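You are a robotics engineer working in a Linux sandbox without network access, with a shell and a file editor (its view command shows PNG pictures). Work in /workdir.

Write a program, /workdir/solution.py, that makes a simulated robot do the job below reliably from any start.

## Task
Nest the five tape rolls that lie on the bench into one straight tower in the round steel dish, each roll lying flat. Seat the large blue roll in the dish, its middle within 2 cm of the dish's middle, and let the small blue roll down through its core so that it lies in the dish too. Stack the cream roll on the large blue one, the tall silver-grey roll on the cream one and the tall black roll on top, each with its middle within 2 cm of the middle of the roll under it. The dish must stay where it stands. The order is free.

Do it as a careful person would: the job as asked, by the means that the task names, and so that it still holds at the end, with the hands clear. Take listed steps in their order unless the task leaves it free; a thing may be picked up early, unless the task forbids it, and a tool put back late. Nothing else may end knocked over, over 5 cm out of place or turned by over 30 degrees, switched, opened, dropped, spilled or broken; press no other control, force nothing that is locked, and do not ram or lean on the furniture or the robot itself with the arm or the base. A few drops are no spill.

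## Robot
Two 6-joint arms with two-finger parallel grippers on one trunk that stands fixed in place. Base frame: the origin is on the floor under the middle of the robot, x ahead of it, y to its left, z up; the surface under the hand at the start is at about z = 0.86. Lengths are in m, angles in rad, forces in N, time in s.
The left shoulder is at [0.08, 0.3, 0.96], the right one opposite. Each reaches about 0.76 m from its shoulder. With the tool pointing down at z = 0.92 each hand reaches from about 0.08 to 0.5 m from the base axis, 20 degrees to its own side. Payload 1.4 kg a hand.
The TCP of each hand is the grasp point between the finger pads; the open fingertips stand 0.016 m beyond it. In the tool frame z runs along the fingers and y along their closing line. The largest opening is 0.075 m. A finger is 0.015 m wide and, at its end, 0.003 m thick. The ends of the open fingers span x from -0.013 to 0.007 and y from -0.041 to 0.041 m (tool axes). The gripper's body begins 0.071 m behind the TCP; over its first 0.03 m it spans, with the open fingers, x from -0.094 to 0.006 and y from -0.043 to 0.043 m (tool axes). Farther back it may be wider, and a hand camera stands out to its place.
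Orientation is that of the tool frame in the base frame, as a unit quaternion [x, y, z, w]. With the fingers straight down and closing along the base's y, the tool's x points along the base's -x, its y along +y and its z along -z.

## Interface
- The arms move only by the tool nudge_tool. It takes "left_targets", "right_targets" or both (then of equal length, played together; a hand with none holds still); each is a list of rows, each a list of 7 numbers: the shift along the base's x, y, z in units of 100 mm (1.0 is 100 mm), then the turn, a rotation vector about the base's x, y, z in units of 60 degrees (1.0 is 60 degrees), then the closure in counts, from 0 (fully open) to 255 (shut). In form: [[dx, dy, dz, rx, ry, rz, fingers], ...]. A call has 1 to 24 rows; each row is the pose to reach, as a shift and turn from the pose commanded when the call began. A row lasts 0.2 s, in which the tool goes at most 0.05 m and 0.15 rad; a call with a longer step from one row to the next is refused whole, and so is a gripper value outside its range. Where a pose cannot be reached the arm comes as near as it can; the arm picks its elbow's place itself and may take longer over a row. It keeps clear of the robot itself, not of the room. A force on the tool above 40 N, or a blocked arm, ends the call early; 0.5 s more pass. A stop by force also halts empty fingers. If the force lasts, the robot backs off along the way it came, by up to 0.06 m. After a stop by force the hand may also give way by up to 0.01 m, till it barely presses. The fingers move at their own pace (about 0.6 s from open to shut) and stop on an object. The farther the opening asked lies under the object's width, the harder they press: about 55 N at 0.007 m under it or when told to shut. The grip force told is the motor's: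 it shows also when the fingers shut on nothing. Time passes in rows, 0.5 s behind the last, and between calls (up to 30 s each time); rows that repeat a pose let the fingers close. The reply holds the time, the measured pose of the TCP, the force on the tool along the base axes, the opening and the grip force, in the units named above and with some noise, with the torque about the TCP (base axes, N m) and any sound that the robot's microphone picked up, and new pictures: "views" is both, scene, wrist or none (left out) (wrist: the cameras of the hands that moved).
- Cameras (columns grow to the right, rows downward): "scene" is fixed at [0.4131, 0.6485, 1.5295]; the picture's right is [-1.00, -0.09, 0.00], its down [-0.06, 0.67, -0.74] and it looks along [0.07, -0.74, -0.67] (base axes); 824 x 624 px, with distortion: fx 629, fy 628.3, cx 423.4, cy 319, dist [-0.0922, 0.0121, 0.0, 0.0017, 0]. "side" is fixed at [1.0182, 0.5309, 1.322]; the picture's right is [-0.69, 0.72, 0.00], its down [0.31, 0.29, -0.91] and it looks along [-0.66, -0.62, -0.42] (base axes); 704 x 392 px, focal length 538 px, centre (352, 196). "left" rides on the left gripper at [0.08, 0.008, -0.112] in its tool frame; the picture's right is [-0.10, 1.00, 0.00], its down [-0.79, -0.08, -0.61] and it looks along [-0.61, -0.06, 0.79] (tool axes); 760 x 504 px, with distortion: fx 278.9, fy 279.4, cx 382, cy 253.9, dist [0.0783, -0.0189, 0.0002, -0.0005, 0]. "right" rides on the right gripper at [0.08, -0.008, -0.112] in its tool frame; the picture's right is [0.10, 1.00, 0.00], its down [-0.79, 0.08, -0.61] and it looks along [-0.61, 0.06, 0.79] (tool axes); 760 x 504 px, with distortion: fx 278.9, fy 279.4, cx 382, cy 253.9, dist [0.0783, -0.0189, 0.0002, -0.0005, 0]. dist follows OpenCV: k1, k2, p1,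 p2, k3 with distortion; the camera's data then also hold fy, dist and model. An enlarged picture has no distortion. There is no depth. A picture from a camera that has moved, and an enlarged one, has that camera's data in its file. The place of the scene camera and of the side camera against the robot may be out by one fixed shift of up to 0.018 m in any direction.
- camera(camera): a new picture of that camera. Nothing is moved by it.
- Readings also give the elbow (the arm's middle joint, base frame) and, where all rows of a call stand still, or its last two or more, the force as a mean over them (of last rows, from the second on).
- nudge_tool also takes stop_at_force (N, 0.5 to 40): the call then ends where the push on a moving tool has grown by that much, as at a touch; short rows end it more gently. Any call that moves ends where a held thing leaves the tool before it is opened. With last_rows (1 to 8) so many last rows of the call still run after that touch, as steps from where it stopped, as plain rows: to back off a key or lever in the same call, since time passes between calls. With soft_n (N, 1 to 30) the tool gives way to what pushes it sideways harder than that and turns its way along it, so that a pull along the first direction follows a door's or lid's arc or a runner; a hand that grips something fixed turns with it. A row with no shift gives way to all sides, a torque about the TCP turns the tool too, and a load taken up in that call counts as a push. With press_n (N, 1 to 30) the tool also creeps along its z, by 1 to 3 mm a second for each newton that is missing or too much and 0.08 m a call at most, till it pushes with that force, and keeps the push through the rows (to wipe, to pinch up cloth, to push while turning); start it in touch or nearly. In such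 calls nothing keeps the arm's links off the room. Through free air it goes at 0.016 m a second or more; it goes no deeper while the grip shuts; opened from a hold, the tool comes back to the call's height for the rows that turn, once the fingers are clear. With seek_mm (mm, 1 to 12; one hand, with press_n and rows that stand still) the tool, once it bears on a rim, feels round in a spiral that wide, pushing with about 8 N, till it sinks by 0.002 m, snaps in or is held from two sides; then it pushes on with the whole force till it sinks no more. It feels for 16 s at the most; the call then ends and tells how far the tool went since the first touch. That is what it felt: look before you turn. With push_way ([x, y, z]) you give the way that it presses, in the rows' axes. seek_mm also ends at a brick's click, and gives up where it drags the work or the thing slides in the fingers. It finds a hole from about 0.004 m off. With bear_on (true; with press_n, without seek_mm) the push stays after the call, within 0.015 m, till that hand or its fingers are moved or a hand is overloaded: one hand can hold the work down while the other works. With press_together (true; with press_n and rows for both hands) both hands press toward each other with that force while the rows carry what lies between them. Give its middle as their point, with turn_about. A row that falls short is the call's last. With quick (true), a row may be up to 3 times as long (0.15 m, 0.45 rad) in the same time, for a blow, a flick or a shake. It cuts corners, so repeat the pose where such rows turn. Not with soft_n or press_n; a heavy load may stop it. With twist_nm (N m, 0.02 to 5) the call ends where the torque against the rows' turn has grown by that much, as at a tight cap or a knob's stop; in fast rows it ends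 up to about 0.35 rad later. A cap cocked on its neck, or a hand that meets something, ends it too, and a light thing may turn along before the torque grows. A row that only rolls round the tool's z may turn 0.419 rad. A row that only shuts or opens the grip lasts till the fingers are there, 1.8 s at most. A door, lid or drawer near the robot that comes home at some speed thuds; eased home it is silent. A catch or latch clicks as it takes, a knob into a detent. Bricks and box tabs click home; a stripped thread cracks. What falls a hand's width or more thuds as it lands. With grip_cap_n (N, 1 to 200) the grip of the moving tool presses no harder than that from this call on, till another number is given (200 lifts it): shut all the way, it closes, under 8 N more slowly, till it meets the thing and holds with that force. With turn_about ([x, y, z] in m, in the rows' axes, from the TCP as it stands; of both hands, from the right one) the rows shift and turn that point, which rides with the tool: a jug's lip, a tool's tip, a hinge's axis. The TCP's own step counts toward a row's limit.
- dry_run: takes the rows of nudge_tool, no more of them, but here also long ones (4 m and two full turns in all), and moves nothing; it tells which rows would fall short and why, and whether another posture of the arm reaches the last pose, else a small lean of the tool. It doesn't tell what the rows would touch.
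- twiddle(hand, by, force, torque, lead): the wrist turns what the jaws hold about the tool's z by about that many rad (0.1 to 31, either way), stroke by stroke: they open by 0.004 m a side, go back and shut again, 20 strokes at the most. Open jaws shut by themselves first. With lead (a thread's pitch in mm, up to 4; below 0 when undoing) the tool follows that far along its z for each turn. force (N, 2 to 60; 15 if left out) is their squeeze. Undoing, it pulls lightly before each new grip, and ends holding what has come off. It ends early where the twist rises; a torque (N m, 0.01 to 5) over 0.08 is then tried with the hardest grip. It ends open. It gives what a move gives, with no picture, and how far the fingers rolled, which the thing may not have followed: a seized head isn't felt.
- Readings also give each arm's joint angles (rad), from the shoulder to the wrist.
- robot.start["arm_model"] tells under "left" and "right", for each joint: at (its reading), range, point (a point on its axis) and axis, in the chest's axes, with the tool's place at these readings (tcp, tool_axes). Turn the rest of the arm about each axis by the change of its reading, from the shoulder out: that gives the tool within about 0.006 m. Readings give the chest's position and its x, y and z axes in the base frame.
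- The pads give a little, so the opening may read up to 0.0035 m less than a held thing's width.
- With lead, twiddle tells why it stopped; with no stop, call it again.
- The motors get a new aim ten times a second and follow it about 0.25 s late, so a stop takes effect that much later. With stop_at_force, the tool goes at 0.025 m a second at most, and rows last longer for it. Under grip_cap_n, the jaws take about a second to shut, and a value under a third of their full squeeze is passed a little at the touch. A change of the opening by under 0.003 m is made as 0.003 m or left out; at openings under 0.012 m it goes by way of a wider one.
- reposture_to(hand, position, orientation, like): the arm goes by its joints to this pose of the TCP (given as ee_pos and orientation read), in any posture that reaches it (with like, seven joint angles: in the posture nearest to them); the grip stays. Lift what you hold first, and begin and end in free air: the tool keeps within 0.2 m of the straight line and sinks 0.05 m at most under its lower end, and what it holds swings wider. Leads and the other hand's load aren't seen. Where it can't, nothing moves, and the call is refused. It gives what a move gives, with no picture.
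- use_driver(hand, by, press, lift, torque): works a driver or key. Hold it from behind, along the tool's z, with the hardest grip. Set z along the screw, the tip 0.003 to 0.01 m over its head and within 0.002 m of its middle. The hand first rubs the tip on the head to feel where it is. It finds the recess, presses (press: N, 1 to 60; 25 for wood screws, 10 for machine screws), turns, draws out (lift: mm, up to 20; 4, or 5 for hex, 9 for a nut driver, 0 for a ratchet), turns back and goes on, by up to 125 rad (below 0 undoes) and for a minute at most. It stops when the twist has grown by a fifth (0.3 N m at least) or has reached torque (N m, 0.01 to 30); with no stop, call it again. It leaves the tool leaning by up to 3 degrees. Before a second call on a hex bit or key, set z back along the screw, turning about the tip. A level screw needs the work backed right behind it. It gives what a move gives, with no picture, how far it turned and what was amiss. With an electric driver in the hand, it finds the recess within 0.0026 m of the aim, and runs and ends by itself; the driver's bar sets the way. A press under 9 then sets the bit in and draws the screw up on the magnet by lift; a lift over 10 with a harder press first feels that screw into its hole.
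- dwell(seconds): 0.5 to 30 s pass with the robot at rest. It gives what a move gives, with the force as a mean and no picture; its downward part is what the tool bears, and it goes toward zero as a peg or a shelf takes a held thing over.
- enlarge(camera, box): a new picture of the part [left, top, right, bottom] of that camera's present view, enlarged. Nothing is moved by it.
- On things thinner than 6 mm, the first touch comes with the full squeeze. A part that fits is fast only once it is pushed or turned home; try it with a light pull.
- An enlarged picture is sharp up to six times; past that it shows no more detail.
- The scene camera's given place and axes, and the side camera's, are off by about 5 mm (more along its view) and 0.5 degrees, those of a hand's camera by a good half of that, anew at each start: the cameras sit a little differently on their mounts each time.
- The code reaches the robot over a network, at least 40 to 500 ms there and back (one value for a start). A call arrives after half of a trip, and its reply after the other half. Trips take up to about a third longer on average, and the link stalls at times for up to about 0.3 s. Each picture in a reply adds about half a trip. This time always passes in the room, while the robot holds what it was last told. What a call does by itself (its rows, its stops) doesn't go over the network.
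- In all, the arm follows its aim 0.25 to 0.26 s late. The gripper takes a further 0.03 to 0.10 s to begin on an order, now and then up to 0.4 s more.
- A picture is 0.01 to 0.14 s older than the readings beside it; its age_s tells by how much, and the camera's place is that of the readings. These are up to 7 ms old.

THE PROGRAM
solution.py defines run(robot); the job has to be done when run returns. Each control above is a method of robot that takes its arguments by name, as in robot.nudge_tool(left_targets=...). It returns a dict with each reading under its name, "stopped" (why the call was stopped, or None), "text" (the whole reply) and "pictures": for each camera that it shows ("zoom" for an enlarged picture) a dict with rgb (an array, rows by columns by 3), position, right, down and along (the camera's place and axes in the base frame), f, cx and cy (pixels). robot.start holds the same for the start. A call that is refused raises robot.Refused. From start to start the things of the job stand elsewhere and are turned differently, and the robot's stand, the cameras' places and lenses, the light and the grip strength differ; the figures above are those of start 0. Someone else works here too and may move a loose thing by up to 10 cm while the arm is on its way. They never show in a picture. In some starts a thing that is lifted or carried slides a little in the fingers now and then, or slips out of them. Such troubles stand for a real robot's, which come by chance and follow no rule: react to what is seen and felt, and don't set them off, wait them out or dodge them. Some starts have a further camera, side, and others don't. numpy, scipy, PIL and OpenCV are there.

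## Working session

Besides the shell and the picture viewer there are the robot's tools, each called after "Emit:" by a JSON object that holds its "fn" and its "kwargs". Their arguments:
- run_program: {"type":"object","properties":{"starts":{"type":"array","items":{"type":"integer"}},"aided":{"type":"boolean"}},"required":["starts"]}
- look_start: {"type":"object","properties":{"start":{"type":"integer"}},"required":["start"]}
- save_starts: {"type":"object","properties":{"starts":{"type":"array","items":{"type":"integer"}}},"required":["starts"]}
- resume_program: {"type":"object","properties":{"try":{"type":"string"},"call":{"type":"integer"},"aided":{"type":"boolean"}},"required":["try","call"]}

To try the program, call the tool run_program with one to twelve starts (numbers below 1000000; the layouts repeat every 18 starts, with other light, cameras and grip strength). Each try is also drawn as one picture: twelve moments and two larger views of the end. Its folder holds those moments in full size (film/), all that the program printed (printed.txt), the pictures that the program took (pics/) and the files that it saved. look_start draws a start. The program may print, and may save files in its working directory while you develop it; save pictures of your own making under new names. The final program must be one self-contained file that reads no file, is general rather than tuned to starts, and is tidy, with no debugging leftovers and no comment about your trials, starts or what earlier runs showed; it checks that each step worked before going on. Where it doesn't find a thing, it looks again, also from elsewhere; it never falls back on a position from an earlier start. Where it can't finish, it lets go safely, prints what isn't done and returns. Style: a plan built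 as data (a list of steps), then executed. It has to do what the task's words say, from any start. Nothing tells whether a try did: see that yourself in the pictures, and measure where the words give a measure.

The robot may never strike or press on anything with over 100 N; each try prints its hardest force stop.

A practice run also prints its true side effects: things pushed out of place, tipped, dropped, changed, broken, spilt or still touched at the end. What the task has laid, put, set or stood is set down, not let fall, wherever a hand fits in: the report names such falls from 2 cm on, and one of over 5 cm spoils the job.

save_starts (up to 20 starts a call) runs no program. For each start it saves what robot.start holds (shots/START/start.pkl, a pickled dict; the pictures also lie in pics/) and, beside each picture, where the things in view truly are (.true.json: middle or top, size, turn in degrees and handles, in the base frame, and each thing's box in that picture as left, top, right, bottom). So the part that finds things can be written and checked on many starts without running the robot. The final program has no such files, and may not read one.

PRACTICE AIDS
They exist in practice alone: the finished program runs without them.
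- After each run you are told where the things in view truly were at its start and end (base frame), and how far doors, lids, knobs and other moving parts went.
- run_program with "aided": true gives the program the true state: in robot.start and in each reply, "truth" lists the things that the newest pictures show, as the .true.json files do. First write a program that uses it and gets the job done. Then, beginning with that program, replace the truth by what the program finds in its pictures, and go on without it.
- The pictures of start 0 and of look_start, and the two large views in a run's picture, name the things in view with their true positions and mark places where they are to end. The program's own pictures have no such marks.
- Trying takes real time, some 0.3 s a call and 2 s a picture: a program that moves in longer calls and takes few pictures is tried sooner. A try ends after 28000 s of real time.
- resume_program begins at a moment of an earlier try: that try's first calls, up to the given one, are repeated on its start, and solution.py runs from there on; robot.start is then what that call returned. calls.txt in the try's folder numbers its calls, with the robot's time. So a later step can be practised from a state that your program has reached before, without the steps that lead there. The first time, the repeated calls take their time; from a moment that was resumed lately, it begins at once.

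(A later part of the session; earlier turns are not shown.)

Emit:
{"fn": "run_program", "kwargs": {"starts": [128,129,130,131,132,133,134,135,136,137,138,139]}}

```text
start 128: the program ran to its end; ended at 349 s after 166 calls; force stops 0; side effects: none; picture: runs/046_start128/film.png
truly, at the start (base frame, m): masking tape middle [0.484, -0.099, 0.872], turned -93.0 degrees; screw dish middle [0.54, 0.05, 0.881], turned -90.0 degrees; insulating tape middle [0.662, -0.19, 0.869], turned 24.0 degrees; masking tape middle [0.468, 0.245, 0.872], turned -10.0 degrees; duct tape middle [0.61, 0.33, 0.884], turned -90.0 degrees; duct tape middle [0.672, -0.35, 0.884], turned 20.0 degrees; felt oil applicator middle [0.48, -0.66, 0.886], turned -90.0 degrees; 3 x 10 mm flange screw middle [0.735, -0.123, 0.863], turned 41.0 degrees; 3 x 8 mm tapping screw middle [0.717, -0.084, 0.862], turned 15.0 degrees; push rivet middle [0.724, -0.094, 0.863], turned -37.0 degrees; 3 x 8 mm flange screw middle [0.724, -0.082, 0.863], turned 158.0 degrees; 3 x 8 mm tapping screw middle [0.702, -0.055, 0.862], turned -12.0 degrees; input selector middle [0.725, -0.52, 0.891], turned to -55.0 degrees (shut -55.0, open 55.0); thin panel nut middle [0.739, -0.098, 0.861], turned -72.0 degrees; 3 x 4 mm tapping screw middle [0.722, -0.071, 0.863], turned -90.0 degrees; 2.5 x 8 mm tapping screw middle [0.736, -0.09, 0.863], turned -49.0 degrees
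truly, at the end (base frame, m): masking tape middle [0.543, 0.046, 0.886], turned -53.0 degrees; screw dish middle [0.54, 0.049, 0.881], turned -89.0 degrees; insulating tape middle [0.543, 0.052, 0.883], turned 50.0 degrees; masking tape middle [0.543, 0.047, 0.911], turned -8.0 degrees; duct tape middle [0.543, 0.046, 0.948], turned -110.0 degrees; duct tape middle [0.542, 0.047, 0.996], turned 80.0 degrees
truly, parts that move: input selector turns from -55 (shut) to 55 (open) degrees: -55 at the start, -55 to -55 on the way, -55 at the end; bath start key slides from 0 (shut) to 2 (open) mm: -0 at the start, -0 to -0 on the way, -0 at the end; bath lid turns from 0 (shut) to 100 (open) degrees: -0 at the start, -0 to -0 on the way, -0 at the end; bath timer turns from -45 (shut) to 45 (open) degrees: 0 at the start, 0 to 0 on the way, 0 at the end; outer nylon roller turns from 0 (shut) to 360 (open) degrees: 0 at the start, 0 to 0 on the way, 0 at the end; test key slides from 0 (shut) to 2 (open) mm: -0 at the start, -0 to -0 on the way, -0 at the end
The tower stands in the dish.

start 129: the program ran to its end; ended at 516 s after 222 calls; force stops 0; side effects: none; picture: runs/046_start129/film.png
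truly, at the start (base frame, m): masking tape middle [0.511, -0.157, 0.872], turned 46.0 degrees; screw dish middle [0.542, 0.09, 0.881], turned -135.0 degrees; insulating tape middle [0.666, -0.198, 0.869], turned -105.0 degrees; masking tape middle [0.502, 0.315, 0.872], turned -18.0 degrees; duct tape middle [0.66, 0.33, 0.884], turned -90.0 degrees; duct tape middle [0.592, -0.315, 0.884], turned 8.0 degrees; sponge middle [0.76, 0.38, 0.876]; drive pulley middle [0.75, 0.185, 0.867], turned -90.0 degrees; felt oil applicator middle [0.53, -0.66, 0.886], turned -90.0 degrees; wire basket middle [0.585, 0.64, 0.897], turned -90.0 degrees; drip tray middle [0.585, 0.64, 0.868], turned -90.0 degrees; brass gear middle [0.78, 0.24, 0.866], turned -90.0 degrees; stripped tape transport middle [0.765, 0.1, 0.868], turned -87.0 degrees; 3 x 10 mm flange screw middle [0.785, -0.123, 0.863], turned 41.0 degrees; 3 x 8 mm tapping screw middle [0.767, -0.084, 0.862], turned 15.0 degrees; push rivet middle [0.774, -0.094, 0.863], turned -37.0 degrees
truly, at the end (base frame, m): masking tape middle [0.54, 0.095, 0.886], turned 56.0 degrees; screw dish middle [0.542, 0.09, 0.881], turned -135.0 degrees; insulating tape middle [0.545, 0.091, 0.883], turned -82.0 degrees; masking tape middle [0.543, 0.089, 0.911], turned -67.0 degrees; duct tape middle [0.544, 0.089, 0.948], turned -134.0 degrees; duct tape middle [0.55, 0.092, 0.996], turned 47.0 degrees
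truly, parts that move: input selector turns from -55 (shut) to 55 (open) degrees: -55 at the start, -55 to -55 on the way, -55 at the end; bath start key slides from 0 (shut) to 2 (open) mm: -0 at the start, -0 to -0 on the way, -0 at the end; bath lid turns from 0 (shut) to 100 (open) degrees: -0 at the start, -0 to -0 on the way, -0 at the end; bath timer turns from -45 (shut) to 45 (open) degrees: 0 at the start, 0 to 0 on the way, 0 at the end
Setback: the right hand can't reach there with its hold on the black roll.
The tower stands in the dish.

start 130: the program ran to its end; ended at 426 s after 232 calls; force stops 0; side effects: none; picture: runs/046_start130/film.png
truly, at the start (base frame, m): masking tape middle [0.36, -0.114, 0.872], turned 160.0 degrees; screw dish middle [0.44, 0.05, 0.881], turned -90.0 degrees; insulating tape middle [0.553, -0.097, 0.869], turned -160.0 degrees; masking tape middle [0.415, 0.254, 0.872], turned -17.0 degrees; duct tape middle [0.457, 0.416, 0.884], turned 171.0 degrees; duct tape middle [0.568, -0.252, 0.884], turned -127.0 degrees; sponge middle [0.61, 0.38, 0.876]; drive pulley middle [0.6, 0.185, 0.867], turned -90.0 degrees; brass gear middle [0.63, 0.24, 0.866], turned -90.0 degrees; nylon pinion middle [0.66, 0.175, 0.866], turned -90.0 degrees; stripped tape transport middle [0.615, 0.1, 0.868], turned -87.0 degrees; 3 x 10 mm flange screw middle [0.635, -0.123, 0.863], turned 41.0 degrees; 3 x 8 mm tapping screw middle [0.644, -0.13, 0.862], turned -37.0 degrees; push rivet middle [0.624, -0.094, 0.863], turned -37.0 degrees; 2.5 x 4 mm tapping screw middle [0.631, -0.099, 0.863], turned -90.0 degrees; 2.5 x 4 mm tapping screw middle [0.624, -0.09, 0.863], turned -90.0 degrees
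truly, at the end (base frame, m): masking tape middle [0.436, 0.054, 0.886], turned 175.0 degrees; screw dish middle [0.44, 0.05, 0.881], turned -90.0 degrees; masking tape middle [0.44, 0.052, 0.911], turned -30.0 degrees; duct tape middle [0.438, 0.049, 0.948], turned 114.0 degrees; duct tape middle [0.436, 0.044, 0.996], turned -52.0 degrees; sponge middle [0.61, 0.38, 0.876]; drive pulley middle [0.6, 0.185, 0.867], turned -90.0 degrees; wire basket middle [0.435, 0.64, 0.897], turned -90.0 degrees; drip tray middle [0.435, 0.64, 0.868], turned -90.0 degrees; brass gear middle [0.63, 0.24, 0.866], turned -90.0 degrees; felt oil applicator middle [0.38, -0.66, 0.886], turned -90.0 degrees; 3 x 10 mm flange screw middle [0.635, -0.123, 0.863], turned 41.0 degrees; 3 x 8 mm tapping screw middle [0.644, -0.13, 0.862], turned -37.0 degrees; stripped tape transport middle [0.615, 0.1, 0.868], turned -87.0 degrees; bath start key middle [0.598, 0.565, 0.901], slid to -0.0 (shut 0.0, open 0.002); 3.5 x 8 mm mushroom head screw middle [0.649, -0.103, 0.863], turned -58.0 degrees
truly, parts that move: input selector turns from -55 (shut) to 55 (open) degrees: -55 at the start, -55 to -55 on the way, -55 at the end; bath start key slides from 0 (shut) to 2 (open) mm: -0 at the start, -0 to -0 on the way, -0 at the end; bath timer turns from -45 (shut) to 45 (open) degrees: 0 at the start, 0 to 0 on the way, 0 at the end; bath lid turns from 0 (shut) to 100 (open) degrees: -0 at the start, -0 to -0 on the way, -0 at the end
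Setback: the left arm was stopped: stopped in row 4 (left hand): the held thing left the tool; the commanded pose is now the measured one.
Setback: the left arm was stopped: stopped in row 7 (left hand): the held thing left the tool; the commanded pose is now the measured one.
The tower stands in the dish.

start 131: the program ran to its end; ended at 330 s after 164 calls; force stops 0; side effects: none; picture: runs/046_start131/film.png
truly, at the start (base frame, m): masking tape middle [0.456, -0.261, 0.872], turned -126.0 degrees; screw dish middle [0.539, 0.015, 0.881], turned -5.0 degrees; insulating tape middle [0.642, -0.148, 0.869], turned -50.0 degrees; masking tape middle [0.513, 0.173, 0.872], turned 1.0 degrees; duct tape middle [0.531, 0.319, 0.884], turned -12.0 degrees; duct tape middle [0.52, -0.422, 0.884], turned -177.0 degrees; sponge middle [0.71, 0.33, 0.876]; wire basket middle [0.535, 0.59, 0.897], turned -90.0 degrees; drip tray middle [0.535, 0.59, 0.868], turned -90.0 degrees; drive pulley middle [0.7, 0.135, 0.867], turned -90.0 degrees; brass gear middle [0.73, 0.19, 0.866], turned -90.0 degrees; bath start key middle [0.698, 0.515, 0.901], slid to -0.0 (shut 0.0, open 0.002); nylon pinion middle [0.76, 0.125, 0.866], turned -90.0 degrees; stripped tape transport middle [0.715, 0.05, 0.868], turned -87.0 degrees; bath timer middle [0.692, 0.61, 0.895], turned to 0.0 degrees (shut -45.0, open 45.0); felt oil applicator middle [0.48, -0.71, 0.886], turned -90.0 degrees
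truly, at the end (base frame, m): masking tape middle [0.542, 0.012, 0.886], turned -98.0 degrees; screw dish middle [0.539, 0.015, 0.881], turned -5.0 degrees; insulating tape middle [0.546, 0.019, 0.883], turned -39.0 degrees; masking tape middle [0.543, 0.011, 0.911], turned -10.0 degrees; duct tape middle [0.542, 0.012, 0.948], turned -64.0 degrees; duct tape middle [0.543, 0.016, 0.996], turned -109.0 degrees; wire basket middle [0.535, 0.59, 0.897], turned -90.0 degrees; drip tray middle [0.535, 0.59, 0.868], turned -90.0 degrees
truly, parts that move: bath start key slides from 0 (shut) to 2 (open) mm: -0 at the start, -0 to -0 on the way, -0 at the end; bath timer turns from -45 (shut) to 45 (open) degrees: 0 at the start, 0 to 0 on the way, 0 at the end; bath lid turns from 0 (shut) to 100 (open) degrees: -0 at the start, -0 to -0 on the way, -0 at the end; input selector turns from -55 (shut) to 55 (open) degrees: -55 at the start, -55 to -55 on the way, -55 at the end
The tower stands in the dish.

start 132: the program ran to its end; ended at 463 s after 188 calls; force stops 0; side effects: none; picture: runs/046_start132/film.png
truly, at the start (base frame, m): masking tape middle [0.448, -0.143, 0.872], turned 174.0 degrees; screw dish middle [0.511, 0.123, 0.881], turned 5.0 degrees; insulating tape middle [0.496, -0.026, 0.869], turned -171.0 degrees; masking tape middle [0.455, 0.336, 0.872], turned 141.0 degrees; duct tape middle [0.61, 0.38, 0.884], turned -90.0 degrees; duct tape middle [0.605, -0.323, 0.884], turned -129.0 degrees; input selector middle [0.725, -0.47, 0.891], turned to -55.0 degrees (shut -55.0, open 55.0); flat screwdriver middle [0.675, -0.58, 0.875], turned -87.0 degrees; drive pulley middle [0.7, 0.235, 0.867], turned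 -90.0 degrees; tin of oiled felt middle [0.58, -0.655, 0.866], turned -90.0 degrees; volume knob middle [0.725, -0.535, 0.891], turned to -135.0 degrees (shut -135.0, open 135.0); 3 x 10 mm flange screw middle [0.735, -0.073, 0.863], turned 41.0 degrees; 3 x 8 mm tapping screw middle [0.744, -0.08, 0.862], turned -37.0 degrees; push rivet middle [0.724, -0.044, 0.863], turned -37.0 degrees; 3 x 8 mm tapping screw middle [0.717, -0.034, 0.862], turned 15.0 degrees; 3 x 8 mm flange screw middle [0.724, -0.032, 0.863], turned 158.0 degrees
truly, at the end (base frame, m): masking tape middle [0.509, 0.117, 0.886], turned -142.0 degrees; screw dish middle [0.51, 0.122, 0.881], turned 5.0 degrees; insulating tape middle [0.513, 0.122, 0.883], turned -159.0 degrees; masking tape middle [0.51, 0.117, 0.911], turned 114.0 degrees; duct tape middle [0.51, 0.118, 0.948], turned -116.0 degrees; duct tape middle [0.51, 0.121, 0.996], turned -81.0 degrees; felt oil applicator middle [0.48, -0.61, 0.886], turned -90.0 degrees
truly, parts that move: input selector turns from -55 (shut) to 55 (open) degrees: -55 at the start, -55 to -55 on the way, -55 at the end; volume knob turns from -135 (shut) to 135 (open) degrees: -135 at the start, -135 to -135 on the way, -135 at the end; bath start key slides from 0 (shut) to 2 (open) mm: -0 at the start, -0 to -0 on the way, -0 at the end; bath timer turns from -45 (shut) to 45 (open) degrees: 0 at the start, 0 to 0 on the way, 0 at the end; bath lid turns from 0 (shut) to 100 (open) degrees: -0 at the start, -0 to -0 on the way, -0 at the end; dryer door turns from 0 (shut) to 110 (open) degrees: 0 at the start, 0 to 0 on the way, 0 at the end; test key slides from 0 (shut) to 2 (open) mm: -0 at the start, -0 to -0 on the way, -0 at the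 end; outer nylon roller turns from 0 (shut) to 360 (open) degrees: 0 at the start, 0 to 0 on the way, 0 at the end
The tower stands in the dish.

start 133: the program ran to its end; ended at 401 s after 180 calls; force stops 0; side effects: none; picture: runs/046_start133/film.png
truly, at the start (base frame, m): masking tape middle [0.484, -0.289, 0.872], turned 14.0 degrees; screw dish middle [0.497, -0.024, 0.881], turned -84.0 degrees; insulating tape middle [0.595, -0.153, 0.869], turned -2.0 degrees; masking tape middle [0.471, 0.188, 0.872], turned 122.0 degrees; duct tape middle [0.526, 0.374, 0.884], turned -69.0 degrees; duct tape middle [0.674, -0.29, 0.884], turned -32.0 degrees; felt oil applicator middle [0.48, -0.71, 0.886], turned -90.0 degrees; sponge middle [0.71, 0.33, 0.876]; wire basket middle [0.535, 0.59, 0.897], turned -90.0 degrees; drip tray middle [0.535, 0.59, 0.868], turned -90.0 degrees; tin of oiled felt middle [0.58, -0.755, 0.866], turned -90.0 degrees; drive pulley middle [0.7, 0.135, 0.867], turned -90.0 degrees; brass gear middle [0.73, 0.19, 0.866], turned -90.0 degrees; flat screwdriver middle [0.675, -0.68, 0.875], turned -87.0 degrees; bath start key middle [0.698, 0.515, 0.901], slid to -0.0 (shut 0.0, open 0.002); vice screw bar middle [0.335, -0.9, 0.906], turned to 0.0 degrees (shut 0.0, open 200.0)
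truly, at the end (base frame, m): masking tape middle [0.494, -0.02, 0.886], turned 43.0 degrees; screw dish middle [0.497, -0.024, 0.881], turned -85.0 degrees; insulating tape middle [0.497, -0.022, 0.883], turned 14.0 degrees; masking tape middle [0.496, -0.024, 0.911], turned 104.0 degrees; duct tape middle [0.497, -0.025, 0.948], turned -101.0 degrees; duct tape middle [0.505, -0.022, 0.996], turned -19.0 degrees; wire basket middle [0.535, 0.59, 0.897], turned -90.0 degrees; drip tray middle [0.535, 0.59, 0.868], turned -90.0 degrees
truly, parts that move: bath start key slides from 0 (shut) to 2 (open) mm: -0 at the start, -0 to -0 on the way, -0 at the end; vice screw bar turns from 0 (shut) to 200 (open) degrees: 0 at the start, 0 to 0 on the way, 0 at the end; vice jaw slides from 0 (shut) to 80 (open) mm: 0 at the start, 0 to 0 on the way, 0 at the end; bath timer turns from -45 (shut) to 45 (open) degrees: 0 at the start, 0 to 0 on the way, 0 at the end; bath lid turns from 0 (shut) to 100 (open) degrees: -0 at the start, -0 to -0 on the way, -0 at the end; outer nylon roller turns from 0 (shut) to 360 (open) degrees: 0 at the start, 0 to 0 on the way, 0 at the end
Setback: the black roll isn't where it was.
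The tower stands in the dish.

start 134: the program ran to its end; ended at 346 s after 165 calls; force stops 0; side effects: none; picture: runs/046_start134/film.png
truly, at the start (base frame, m): masking tape middle [0.455, -0.183, 0.872], turned -180.0 degrees; screw dish middle [0.513, -0.001, 0.881], turned -47.0 degrees; insulating tape middle [0.623, -0.195, 0.869], turned -124.0 degrees; masking tape middle [0.468, 0.207, 0.872], turned -175.0 degrees; duct tape middle [0.503, 0.357, 0.884], turned 23.0 degrees; duct tape middle [0.642, -0.431, 0.884], turned 85.0 degrees; sponge middle [0.71, 0.33, 0.876]; wire basket middle [0.535, 0.59, 0.897], turned -90.0 degrees; drip tray middle [0.535, 0.59, 0.868], turned -90.0 degrees; drive pulley middle [0.7, 0.135, 0.867], turned -90.0 degrees; brass gear middle [0.73, 0.19, 0.866], turned -90.0 degrees; 3 x 10 mm flange screw middle [0.735, -0.173, 0.863], turned 41.0 degrees; 3 x 8 mm tapping screw middle [0.717, -0.134, 0.862], turned 15.0 degrees; 3 x 8 mm tapping screw middle [0.702, -0.105, 0.862], turned -12.0 degrees; push rivet middle [0.724, -0.144, 0.863], turned -37.0 degrees; 3 x 8 mm flange screw middle [0.724, -0.132, 0.863], turned 158.0 degrees
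truly, at the end (base frame, m): masking tape middle [0.511, 0.004, 0.886], turned -160.0 degrees; screw dish middle [0.513, -0.001, 0.881], turned -47.0 degrees; insulating tape middle [0.514, 0.0, 0.883], turned -121.0 degrees; masking tape middle [0.514, 0.001, 0.911], turned 161.0 degrees; duct tape middle [0.513, -0.003, 0.948], turned 2.0 degrees; duct tape middle [0.511, -0.004, 0.996], turned 132.0 degrees; wire basket middle [0.535, 0.59, 0.897], turned -90.0 degrees; drip tray middle [0.535, 0.59, 0.868], turned -90.0 degrees; sponge middle [0.71, 0.33, 0.876]
truly, parts that move: bath start key slides from 0 (shut) to 2 (open) mm: -0 at the start, -0 to -0 on the way, -0 at the end; bath timer turns from -45 (shut) to 45 (open) degrees: 0 at the start, 0 to 0 on the way, 0 at the end; bath lid turns from 0 (shut) to 100 (open) degrees: -0 at the start, -0 to -0 on the way, -0 at the end; input selector turns from -55 (shut) to 55 (open) degrees: -55 at the start, -55 to -55 on the way, -55 at the end; test key slides from 0 (shut) to 2 (open) mm: -0 at the start, -0 to -0 on the way, -0 at the end; outer nylon roller turns from 0 (shut) to 360 (open) degrees: 0 at the start, 0 to 0 on the way, 0 at the end
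The tower stands in the dish.

start 135: the program ran to its end; ended at 386 s after 173 calls; force stops 0; side effects: none; picture: runs/046_start135/film.png
truly, at the start (base frame, m): masking tape middle [0.395, -0.149, 0.872], turned 174.0 degrees; screw dish middle [0.495, 0.034, 0.881], turned 86.0 degrees; insulating tape middle [0.546, -0.22, 0.869], turned 146.0 degrees; masking tape middle [0.473, 0.23, 0.872], turned -89.0 degrees; duct tape middle [0.48, 0.38, 0.884], turned 127.0 degrees; duct tape middle [0.597, -0.354, 0.884], turned 59.0 degrees; push rivet middle [0.674, -0.094, 0.863], turned -37.0 degrees; 3 x 8 mm tapping screw middle [0.667, -0.084, 0.862], turned 15.0 degrees; 2.5 x 4 mm tapping screw middle [0.674, -0.09, 0.863], turned -90.0 degrees; 3 x 8 mm flange screw middle [0.674, -0.082, 0.863], turned 158.0 degrees; 3 x 8 mm tapping screw middle [0.652, -0.055, 0.862], turned -12.0 degrees; input selector middle [0.675, -0.52, 0.891], turned to -55.0 degrees (shut -55.0, open 55.0); 3 x 4 mm tapping screw middle [0.672, -0.071, 0.863], turned -90.0 degrees; 2.5 x 8 mm tapping screw middle [0.686, -0.09, 0.863], turned -49.0 degrees; felt oil applicator middle [0.43, -0.66, 0.886], turned -90.0 degrees; sponge middle [0.66, 0.38, 0.876]
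truly, at the end (base frame, m): masking tape middle [0.496, 0.03, 0.886], turned -165.0 degrees; screw dish middle [0.495, 0.034, 0.881], turned 86.0 degrees; insulating tape middle [0.494, 0.037, 0.883], turned 179.0 degrees; masking tape middle [0.499, 0.032, 0.911], turned -108.0 degrees; duct tape middle [0.498, 0.03, 0.948], turned 94.0 degrees; duct tape middle [0.497, 0.037, 0.996], turned 101.0 degrees; wire basket middle [0.485, 0.64, 0.897], turned -90.0 degrees; drip tray middle [0.485, 0.64, 0.868], turned -90.0 degrees; sponge middle [0.66, 0.38, 0.876]; felt oil applicator middle [0.43, -0.66, 0.886], turned -90.0 degrees; drive pulley middle [0.65, 0.185, 0.867], turned -90.0 degrees
truly, parts that move: input selector turns from -55 (shut) to 55 (open) degrees: -55 at the start, -55 to -55 on the way, -55 at the end; joint cross turns from -40 (shut) to 40 (open) degrees: -30.9 at the start, -30.9 to -30.9 on the way, -30.9 at the end; joint yoke turns from -40 (shut) to 40 (open) degrees: 2.2 at the start, 2.2 to 2.2 on the way, 2.2 at the end; bath start key slides from 0 (shut) to 2 (open) mm: -0 at the start, -0 to -0 on the way, -0 at the end; bath timer turns from -45 (shut) to 45 (open) degrees: 0 at the start, 0 to 0 on the way, 0 at the end; bath lid turns from 0 (shut) to 100 (open) degrees: -0 at the start, -0 to -0 on the way, -0 at the end; outer nylon roller turns from 0 (shut) to 360 (open) degrees: 0 at the start, 0 to 0 on the way, 0 at the end; test key slides from 0 (shut) to 2 (open) mm: -0 at the start, -0 to -0 on the way, -0 at the end
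Setback: the silver-grey roll isn't where it was.
The tower stands in the dish.

start 136: the program ran to its end; ended at 417 s after 192 calls; force stops 0; side effects: none; picture: runs/046_start136/film.png
truly, at the start (base frame, m): masking tape middle [0.486, -0.16, 0.872], turned -157.0 degrees; screw dish middle [0.543, 0.119, 0.881], turned 166.0 degrees; insulating tape middle [0.635, -0.096, 0.869], turned 23.0 degrees; masking tape middle [0.449, 0.285, 0.872], turned 10.0 degrees; duct tape middle [0.586, 0.444, 0.884], turned 79.0 degrees; duct tape middle [0.677, -0.234, 0.884], turned -80.0 degrees; felt oil applicator middle [0.48, -0.61, 0.886], turned -90.0 degrees; input selector middle [0.725, -0.47, 0.891], turned to -55.0 degrees (shut -55.0, open 55.0); flat screwdriver middle [0.675, -0.58, 0.875], turned -87.0 degrees; tin of oiled felt middle [0.58, -0.655, 0.866], turned -90.0 degrees; drive pulley middle [0.7, 0.235, 0.867], turned -90.0 degrees; volume knob middle [0.725, -0.535, 0.891], turned to -135.0 degrees (shut -135.0, open 135.0); 3 x 10 mm flange screw middle [0.735, -0.073, 0.863], turned 41.0 degrees; 3 x 8 mm tapping screw middle [0.744, -0.08, 0.862], turned -37.0 degrees; push rivet middle [0.724, -0.044, 0.863], turned -37.0 degrees; 3 x 8 mm tapping screw middle [0.717, -0.034, 0.862], turned 15.0 degrees
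truly, at the end (base frame, m): masking tape middle [0.542, 0.122, 0.886], turned -134.0 degrees; screw dish middle [0.543, 0.121, 0.881], turned 165.0 degrees; insulating tape middle [0.549, 0.119, 0.883], turned 42.0 degrees; masking tape middle [0.543, 0.121, 0.911], turned 8.0 degrees; duct tape middle [0.543, 0.118, 0.948], turned 41.0 degrees; duct tape middle [0.549, 0.117, 0.996], turned -56.0 degrees; felt oil applicator middle [0.48, -0.61, 0.886], turned -90.0 degrees
truly, parts that move: input selector turns from -55 (shut) to 55 (open) degrees: -55 at the start, -55 to -55 on the way, -55 at the end; volume knob turns from -135 (shut) to 135 (open) degrees: -135 at the start, -135 to -135 on the way, -135 at the end; bath start key slides from 0 (shut) to 2 (open) mm: -0 at the start, -0 to -0 on the way, -0 at the end; bath timer turns from -45 (shut) to 45 (open) degrees: 0 at the start, 0 to 0 on the way, 0 at the end; bath lid turns from 0 (shut) to 100 (open) degrees: -0 at the start, -0 to -0 on the way, -0 at the end; joint yoke turns from -40 (shut) to 40 (open) degrees: 2.2 at the start, 2.2 to 2.2 on the way, 2.2 at the end; outer nylon roller turns from 0 (shut) to 360 (open) degrees: 0 at the start, 0 to 0 on the way, 0 at the end
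The tower stands in the dish.

start 137: the program ran to its end; ended at 326 s after 161 calls; force stops 0; side effects: none; picture: runs/046_start137/film.png
truly, at the start (base frame, m): masking tape middle [0.476, -0.229, 0.872], turned -84.0 degrees; screw dish middle [0.529, -0.044, 0.881], turned -158.0 degrees; insulating tape middle [0.667, -0.257, 0.869], turned 119.0 degrees; masking tape middle [0.455, 0.174, 0.872], turned -118.0 degrees; duct tape middle [0.61, 0.28, 0.884], turned -90.0 degrees; duct tape middle [0.587, -0.385, 0.884], turned 104.0 degrees; sponge middle [0.71, 0.33, 0.876]; wire basket middle [0.535, 0.59, 0.897], turned -90.0 degrees; drip tray middle [0.535, 0.59, 0.868], turned -90.0 degrees; drive pulley middle [0.7, 0.135, 0.867], turned -90.0 degrees; brass gear middle [0.73, 0.19, 0.866], turned -90.0 degrees; 3 x 10 mm flange screw middle [0.735, -0.173, 0.863], turned 41.0 degrees; 3 x 8 mm tapping screw middle [0.717, -0.134, 0.862], turned 15.0 degrees; 3 x 8 mm tapping screw middle [0.702, -0.105, 0.862], turned -12.0 degrees; push rivet middle [0.724, -0.144, 0.863], turned -37.0 degrees; bath start key middle [0.698, 0.515, 0.901], slid to -0.0 (shut 0.0, open 0.002)
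truly, at the end (base frame, m): masking tape middle [0.524, -0.041, 0.886], turned -71.0 degrees; screw dish middle [0.528, -0.044, 0.881], turned -159.0 degrees; insulating tape middle [0.53, -0.045, 0.883], turned 143.0 degrees; masking tape middle [0.534, -0.038, 0.911], turned -127.0 degrees; duct tape middle [0.531, -0.042, 0.948], turned -118.0 degrees; duct tape middle [0.528, -0.041, 0.996], turned 156.0 degrees; wire basket middle [0.535, 0.59, 0.897], turned -90.0 degrees; drip tray middle [0.535, 0.59, 0.868], turned -90.0 degrees
truly, parts that move: bath start key slides from 0 (shut) to 2 (open) mm: -0 at the start, -0 to -0 on the way, -0 at the end; bath lid turns from 0 (shut) to 100 (open) degrees: -0 at the start, -0 to -0 on the way, -0 at the end; bath timer turns from -45 (shut) to 45 (open) degrees: 0 at the start, 0 to 0 on the way, 0 at the end
The tower stands in the dish.

start 138: the program ran to its end; ended at 345 s after 175 calls; force stops 0; side effects: none; picture: runs/046_start138/film.png
truly, at the start (base frame, m): masking tape middle [0.471, -0.117, 0.872], turned -9.0 degrees; screw dish middle [0.422, 0.072, 0.881], turned -99.0 degrees; insulating tape middle [0.62, -0.166, 0.869], turned 57.0 degrees; masking tape middle [0.419, 0.242, 0.872], turned -78.0 degrees; duct tape middle [0.508, 0.453, 0.884], turned 146.0 degrees; duct tape middle [0.581, -0.288, 0.884], turned -84.0 degrees; sponge middle [0.66, 0.38, 0.876]; drive pulley middle [0.65, 0.185, 0.867], turned -90.0 degrees; brass gear middle [0.68, 0.24, 0.866], turned -90.0 degrees; stripped tape transport middle [0.665, 0.1, 0.868], turned -87.0 degrees; nylon pinion middle [0.71, 0.175, 0.866], turned -90.0 degrees; 3 x 10 mm flange screw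 middle [0.685, -0.123, 0.863], turned 41.0 degrees; 3 x 8 mm tapping screw middle [0.694, -0.13, 0.862], turned -37.0 degrees; push rivet middle [0.674, -0.094, 0.863], turned -37.0 degrees; 3 x 8 mm tapping screw middle [0.667, -0.084, 0.862], turned 15.0 degrees; 2.5 x 4 mm tapping screw middle [0.674, -0.09, 0.863], turned -90.0 degrees
truly, at the end (base frame, m): masking tape middle [0.418, 0.076, 0.886], turned 12.0 degrees; screw dish middle [0.422, 0.072, 0.881], turned -99.0 degrees; insulating tape middle [0.424, 0.072, 0.883], turned 90.0 degrees; masking tape middle [0.418, 0.073, 0.911], turned -85.0 degrees; duct tape middle [0.422, 0.069, 0.948], turned 91.0 degrees; duct tape middle [0.421, 0.072, 0.996], turned -40.0 degrees; felt oil applicator middle [0.43, -0.66, 0.886], turned -90.0 degrees; drive pulley middle [0.65, 0.185, 0.867], turned -90.0 degrees; sponge middle [0.66, 0.38, 0.876]; wire basket middle [0.485, 0.64, 0.897], turned -90.0 degrees; drip tray middle [0.485, 0.64, 0.868], turned -90.0 degrees; brass gear middle [0.68, 0.24, 0.866], turned -90.0 degrees
truly, parts that move: input selector turns from -55 (shut) to 55 (open) degrees: -55 at the start, -55 to -55 on the way, -55 at the end; bath timer turns from -45 (shut) to 45 (open) degrees: 0 at the start, 0 to 0 on the way, 0 at the end; bath lid turns from 0 (shut) to 100 (open) degrees: -0 at the start, -0 to -0 on the way, -0 at the end; bath start key slides from 0 (shut) to 2 (open) mm: -0 at the start, -0 to -0 on the way, -0 at the end; volume knob turns from -135 (shut) to 135 (open) degrees: -135 at the start, -135 to -135 on the way, -135 at the end; test key slides from 0 (shut) to 2 (open) mm: -0 at the start, -0 to -0 on the way, -0 at the end
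Setback: the black roll isn't where it was.
The tower stands in the dish.

start 139: the program ran to its end; ended at 357 s after 162 calls; force stops 0; side effects: none; picture: runs/046_start139/film.png
truly, at the start (base frame, m): masking tape middle [0.459, -0.126, 0.872], turned -86.0 degrees; screw dish middle [0.411, 0.07, 0.881], turned -3.0 degrees; insulating tape middle [0.594, -0.195, 0.869], turned -72.0 degrees; masking tape middle [0.36, 0.24, 0.872], turned 8.0 degrees; duct tape middle [0.438, 0.394, 0.884], turned 157.0 degrees; duct tape middle [0.565, -0.37, 0.884], turned 169.0 degrees; sponge middle [0.61, 0.38, 0.876]; brass gear middle [0.63, 0.24, 0.866], turned -90.0 degrees; drive pulley middle [0.6, 0.185, 0.867], turned -90.0 degrees; nylon pinion middle [0.66, 0.175, 0.866], turned -90.0 degrees; stripped tape transport middle [0.615, 0.1, 0.868], turned -87.0 degrees; bath start key middle [0.598, 0.565, 0.901], slid to -0.0 (shut 0.0, open 0.002); 3 x 10 mm flange screw middle [0.635, -0.123, 0.863], turned 41.0 degrees; push rivet middle [0.624, -0.094, 0.863], turned -37.0 degrees; 2.5 x 4 mm tapping screw middle [0.631, -0.099, 0.863], turned -90.0 degrees; 2.5 x 4 mm tapping screw middle [0.624, -0.09, 0.863], turned -90.0 degrees
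truly, at the end (base frame, m): masking tape middle [0.406, 0.073, 0.886], turned -59.0 degrees; screw dish middle [0.411, 0.07, 0.881], turned -3.0 degrees; insulating tape middle [0.412, 0.071, 0.883], turned -31.0 degrees; masking tape middle [0.408, 0.073, 0.911], turned -29.0 degrees; duct tape middle [0.409, 0.073, 0.948], turned 103.0 degrees; duct tape middle [0.403, 0.073, 0.996], turned -165.0 degrees; drive pulley middle [0.6, 0.185, 0.867], turned -90.0 degrees; sponge middle [0.61, 0.38, 0.876]; brass gear middle [0.63, 0.24, 0.866], turned -90.0 degrees; wire basket middle [0.435, 0.64, 0.897], turned -90.0 degrees; felt oil applicator middle [0.38, -0.66, 0.886], turned -90.0 degrees; drip tray middle [0.435, 0.64, 0.868], turned -90.0 degrees; stripped tape transport middle [0.615, 0.1, 0.868], turned -87.0 degrees; nylon pinion middle [0.66, 0.175, 0.866], turned -90.0 degrees; 3 x 10 mm flange screw middle [0.635, -0.123, 0.863], turned 41.0 degrees; bath start key middle [0.598, 0.565, 0.901], slid to -0.0 (shut 0.0, open 0.002)
truly, parts that move: bath start key slides from 0 (shut) to 2 (open) mm: -0 at the start, -0 to -0 on the way, -0 at the end; input selector turns from -55 (shut) to 55 (open) degrees: -55 at the start, -55 to -55 on the way, -55 at the end; bath lid turns from 0 (shut) to 100 (open) degrees: -0 at the start, -0 to -0 on the way, -0 at the end; volume knob turns from -135 (shut) to 135 (open) degrees: -135 at the start, -135 to -135 on the way, -135 at the end; test key slides from 0 (shut) to 2 (open) mm: -0 at the start, -0 to -0 on the way, -0 at the end
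The tower stands in the dish.
```

```bash
cd /workdir; ls runs/046_start130 runs/046_start130/film; ls runs/046_start130/pics | tail -20; cat dev/mont.py; F=""; for s in $(seq 128 139); do F="$F $(ls runs/046_start$s/pics/*zoom.png | tail -2 | head -1)"; done; python3 dev/mont.py /tmp/m.png 4 400 $F
```

```text
runs/046_start130:
calls.txt
film
film.png
pics
printed.txt
solution.py

runs/046_start130/film:
00_0s.png
01_16s.png
02_53s.png
03_82s.png
04_104s.png
05_131s.png
06_179s.png
07_217s.png
08_253s.png
09_311s.png
10_403s.png
11_426s.png
254_right.json
254_right.png
255_right.json
255_right.png
257_right.json
257_right.png
258_right.json
258_right.png
259_right.json
259_right.png
263_right.json
263_right.png
267_scene.json
267_scene.png
268_zoom.json
268_zoom.png
269_zoom.json
269_zoom.png
270_zoom.json
270_zoom.png
import sys, cv2, numpy as np
out=sys.argv[1]; cols=int(sys.argv[2]); w=int(sys.argv[3]); fs=sys.argv[4:]
ims=[]
for f in fs:
    im=cv2.imread(f); im=cv2.resize(im,(w,int(im.shape[0]*w/im.shape[1])),interpolation=cv2.INTER_AREA if w<im.shape[1] else cv2.INTER_CUBIC)
    cv2.putText(im,'/'.join(f.split('/')[-3:]).replace('pics/','')[-34:],(3,14),0,.45,(0,255,0),1); ims.append(im)
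h=max(i.shape[0] for i in ims)
ims=[np.pad(i,((0,h-i.shape[0]),(0,0),(0,0))) for i in ims]
while len(ims)%cols: ims.append(ims[0]*0)
cv2.imwrite(out,np.vstack([np.hstack(ims[i:i+cols]) for i in range(0,len(ims),cols)]))
```

View /tmp/m.png

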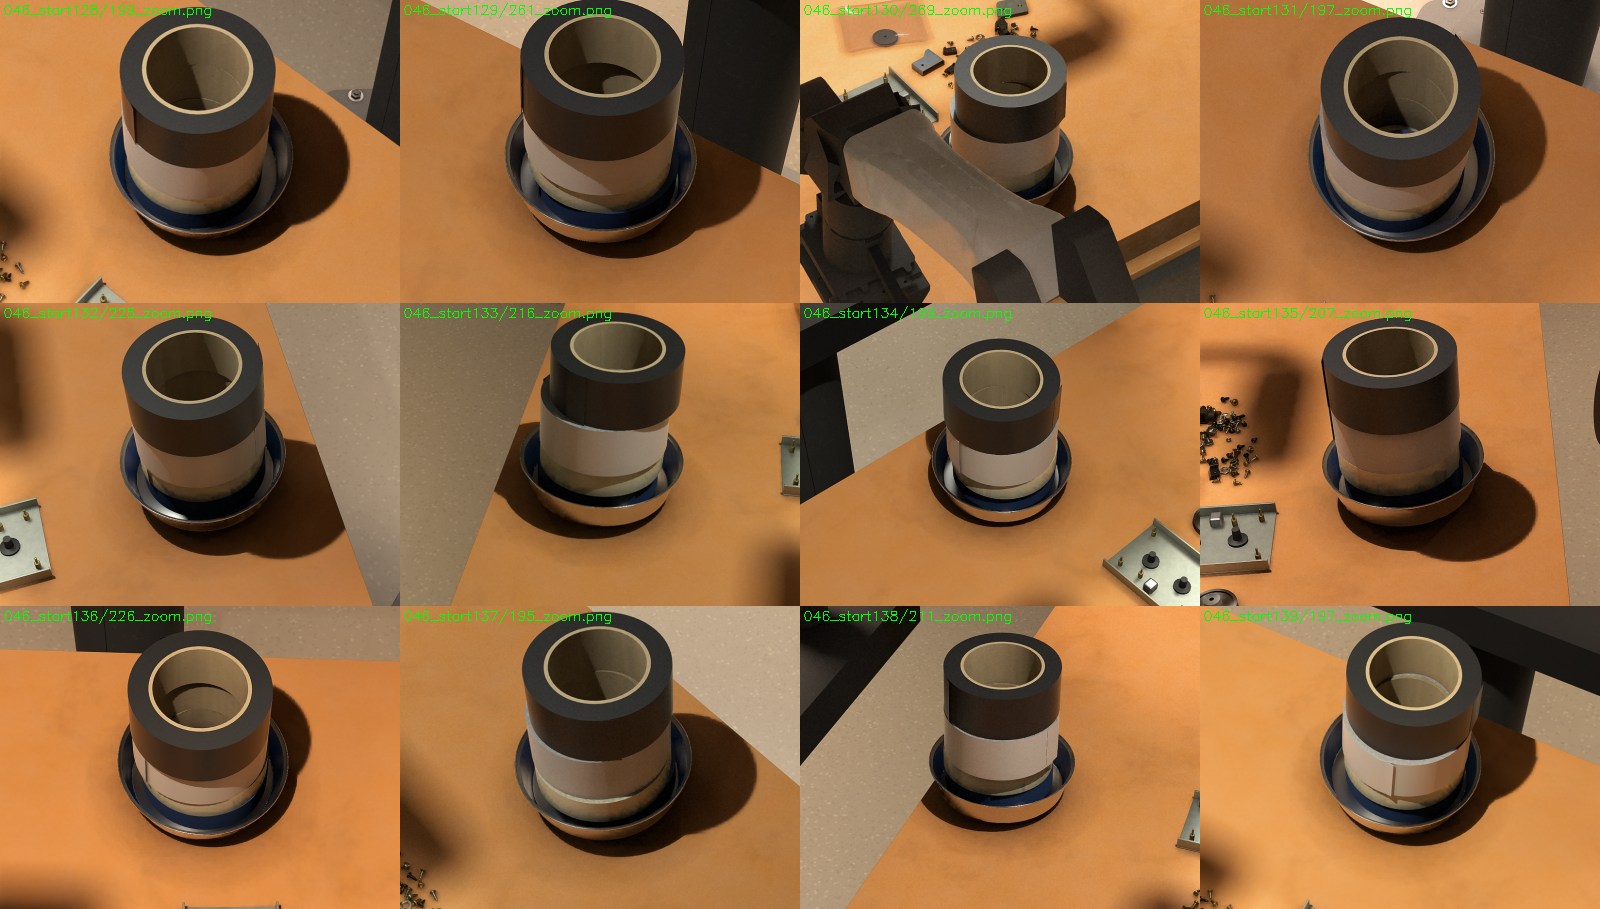

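View /workdir/runs/046_start130/film.png

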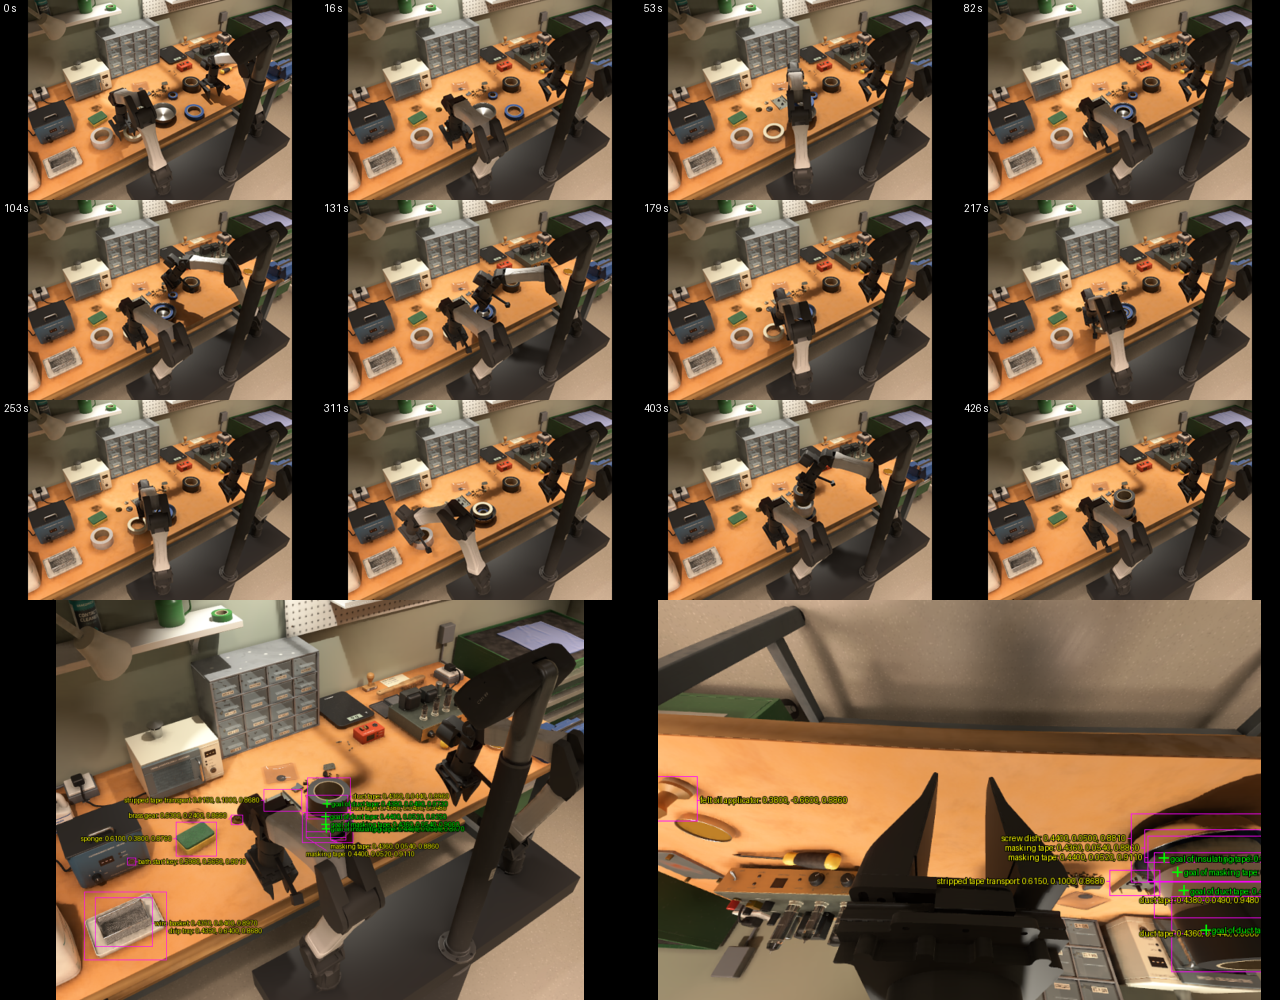

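```bash
cd /workdir; grep -n -i -E "left the|stopp" runs/046_start130/calls.txt | cut -c1-200 | head; sed -n 1,3p runs/046_start130/calls.txt | cut -c1-200; ls runs/046_start130/pics/*.png | xargs -n1 basename | tr '\n' ' '; echo; ls -d runs/*start124; ls runs/*start124/pics/*.png | xargs -n1 basename | tr '\n' ' '
```

```text
1 2.5 s nudge_tool
2 5.4 s nudge_tool
3 7.8 s nudge_tool
000_left.png 000_right.png 000_scene.png 000_side.png 007_scene.png 008_zoom.png 009_zoom.png 010_zoom.png 011_zoom.png 012_zoom.png 014_side.png 015_zoom.png 016_zoom.png 019_left.png 023_left.png 024_left.png 025_left.png 027_left.png 029_left.png 034_left.png 035_left.png 037_left.png 038_left.png 039_left.png 041_left.png 042_left.png 050_left.png 054_scene.png 055_zoom.png 056_zoom.png 057_zoom.png 058_zoom.png 059_zoom.png 060_zoom.png 061_zoom.png 063_side.png 064_zoom.png 065_zoom.png 068_right.png 072_right.png 073_right.png 074_right.png 076_right.png 078_right.png 082_right.png 084_right.png 085_right.png 086_right.png 088_right.png 089_right.png 090_right.png 091_right.png 099_right.png 103_scene.png 104_zoom.png 105_zoom.png 106_zoom.png 107_zoom.png 108_zoom.png 109_zoom.png 110_zoom.png 111_zoom.png 112_side.png 113_zoom.png 114_zoom.png 118_left.png 119_left.png 120_left.png 122_left.png 124_left.png 130_scene.png 131_zoom.png 132_zoom.png 133_zoom.png 134_zoom.png 135_zoom.png 136_zoom.png 137_zoom.png 138_zoom.png 139_side.png 140_zoom.png 141_zoom.png 145_left.png 146_left.png 147_left.png 148_left.png 151_left.png 156_scene.png 157_zoom.png 158_zoom.png 159_zoom.png 160_zoom.png 161_zoom.png 162_zoom.png 163_zoom.png 164_zoom.png 166_scene.png 167_zoom.png 168_zoom.png 172_left.png 173_left.png 175_left.png 176_left.png 178_left.png 181_left.png 183_left.png 184_left.png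 185_left.png 186_left.png 187_left.png 192_left.png 195_scene.png 196_zoom.png 197_zoom.png 198_zoom.png 199_zoom.png 202_left.png 203_left.png 204_left.png 205_left.png 207_left.png 209_left.png 213_left.png 215_left.png 216_left.png 217_left.png 218_left.png 219_left.png 223_left.png 227_scene.png 228_zoom.png 229_zoom.png 230_zoom.png 231_side.png 232_zoom.png 233_zoom.png 235_scene.png 236_zoom.png 237_zoom.png 238_side.png 239_zoom.png 240_zoom.png 244_right.png 245_right.png 247_right.png 248_right.png 249_right.png 251_right.png 254_right.png 255_right.png 257_right.png 258_right.png 259_right.png 263_right.png 267_scene.png 268_zoom.png 269_zoom.png 270_zoom.png 
runs/042_start124
000_left.png 000_right.png 000_scene.png 000_side.png 007_scene.png 008_zoom.png 009_zoom.png 011_zoom.png 012_zoom.png 013_side.png 014_zoom.png 017_scene.png 018_side.png 019_left.png 022_scene.png 023_zoom.png 024_zoom.png 029_right.png 033_right.png 035_right.png 036_right.png 038_right.png 041_right.png 045_right.png 047_right.png 048_right.png 050_right.png 051_right.png 052_right.png 054_right.png 055_right.png 056_right.png 064_right.png 070_scene.png 071_zoom.png 072_zoom.png 073_zoom.png 074_zoom.png 075_zoom.png 077_zoom.png 078_side.png 079_zoom.png 080_zoom.png 081_zoom.png 084_scene.png 085_zoom.png 086_zoom.png 087_side.png 088_zoom.png 089_zoom.png 094_right.png 096_right.png 097_right.png 098_right.png 099_right.png 102_right.png 106_right.png 107_right.png 108_right.png 109_right.png 111_right.png 112_right.png 113_right.png 114_right.png 121_right.png 125_scene.png 126_zoom.png 127_zoom.png 128_zoom.png 129_zoom.png 130_zoom.png 131_side.png 132_zoom.png 133_zoom.png 134_zoom.png 135_zoom.png 136_zoom.png 139_scene.png 140_zoom.png 141_side.png 142_zoom.png 143_zoom.png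 144_zoom.png 148_left.png 151_left.png 152_left.png 153_left.png 155_left.png 157_left.png 160_left.png 162_left.png 163_left.png 164_left.png 165_left.png 166_left.png 171_left.png 174_scene.png 175_zoom.png 176_zoom.png 177_zoom.png 178_zoom.png 179_side.png 180_zoom.png 181_zoom.png 182_zoom.png 183_zoom.png 184_zoom.png 185_zoom.png 186_zoom.png 188_zoom.png 189_zoom.png 191_scene.png 192_zoom.png 193_side.png 194_zoom.png 195_zoom.png 199_left.png 200_left.png 202_left.png 203_left.png 204_left.png 206_left.png 210_left.png 211_left.png 212_left.png 213_left.png 214_left.png 215_left.png 220_left.png 223_scene.png 224_zoom.png 225_zoom.png 226_zoom.png 227_side.png 228_zoom.png 229_zoom.png 231_scene.png 232_zoom.png 233_zoom.png 234_side.png 235_zoom.png 236_zoom.png 240_right.png 241_right.png 242_right.png 244_right.png 245_right.png 247_right.png 250_right.png 251_right.png 252_right.png 254_right.png 255_right.png 256_right.png 260_right.png 263_scene.png 264_zoom.png 265_zoom.png 266_side.png 267_zoom.png 268_zoom.png 269_zoom.png 
```

```bash
cd /workdir; A=runs/046_start130/pics; B=runs/042_start124/pics; python3 dev/mont.py /tmp/m.png 3 560 $A/099_right.png $A/181_left.png $A/192_left.png $A/124_left.png $A/151_left.png $A/213_left.png $B/121_right.png $B/171_left.png $B/210_left.png; sed -n 100,135p runs/046_start130/calls.txt | tr '\n' ';'
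```

```text
100 187.6 s nudge_tool;101 189.4 s nudge_tool;102 191.2 s nudge_tool;103 195.2 s nudge_tool;104 195.3 s camera;105 195.6 s enlarge;106 195.8 s enlarge;107 196.2 s enlarge;108 196.7 s enlarge;109 197.0 s enlarge;110 197.4 s enlarge;111 199.7 s enlarge;112 201.9 s enlarge;113 202.3 s camera;114 202.4 s enlarge;115 203.0 s enlarge;116 205.9 s nudge_tool;117 209.4 s nudge_tool;118 211.2 s nudge_tool;119 213.4 s nudge_tool;120 215.3 s nudge_tool;121 217.2 s nudge_tool;122 219.2 s nudge_tool;123 221.2 s nudge_tool;124 223.7 s nudge_tool;125 225.5 s nudge_tool;126 229.3 s nudge_tool;127 229.4 s camera;128 229.7 s enlarge;129 230.0 s enlarge;130 230.4 s enlarge;131 230.9 s enlarge;132 231.2 s enlarge;133 231.5 s enlarge;134 233.9 s enlarge;135 236.1 s enlarge;
```

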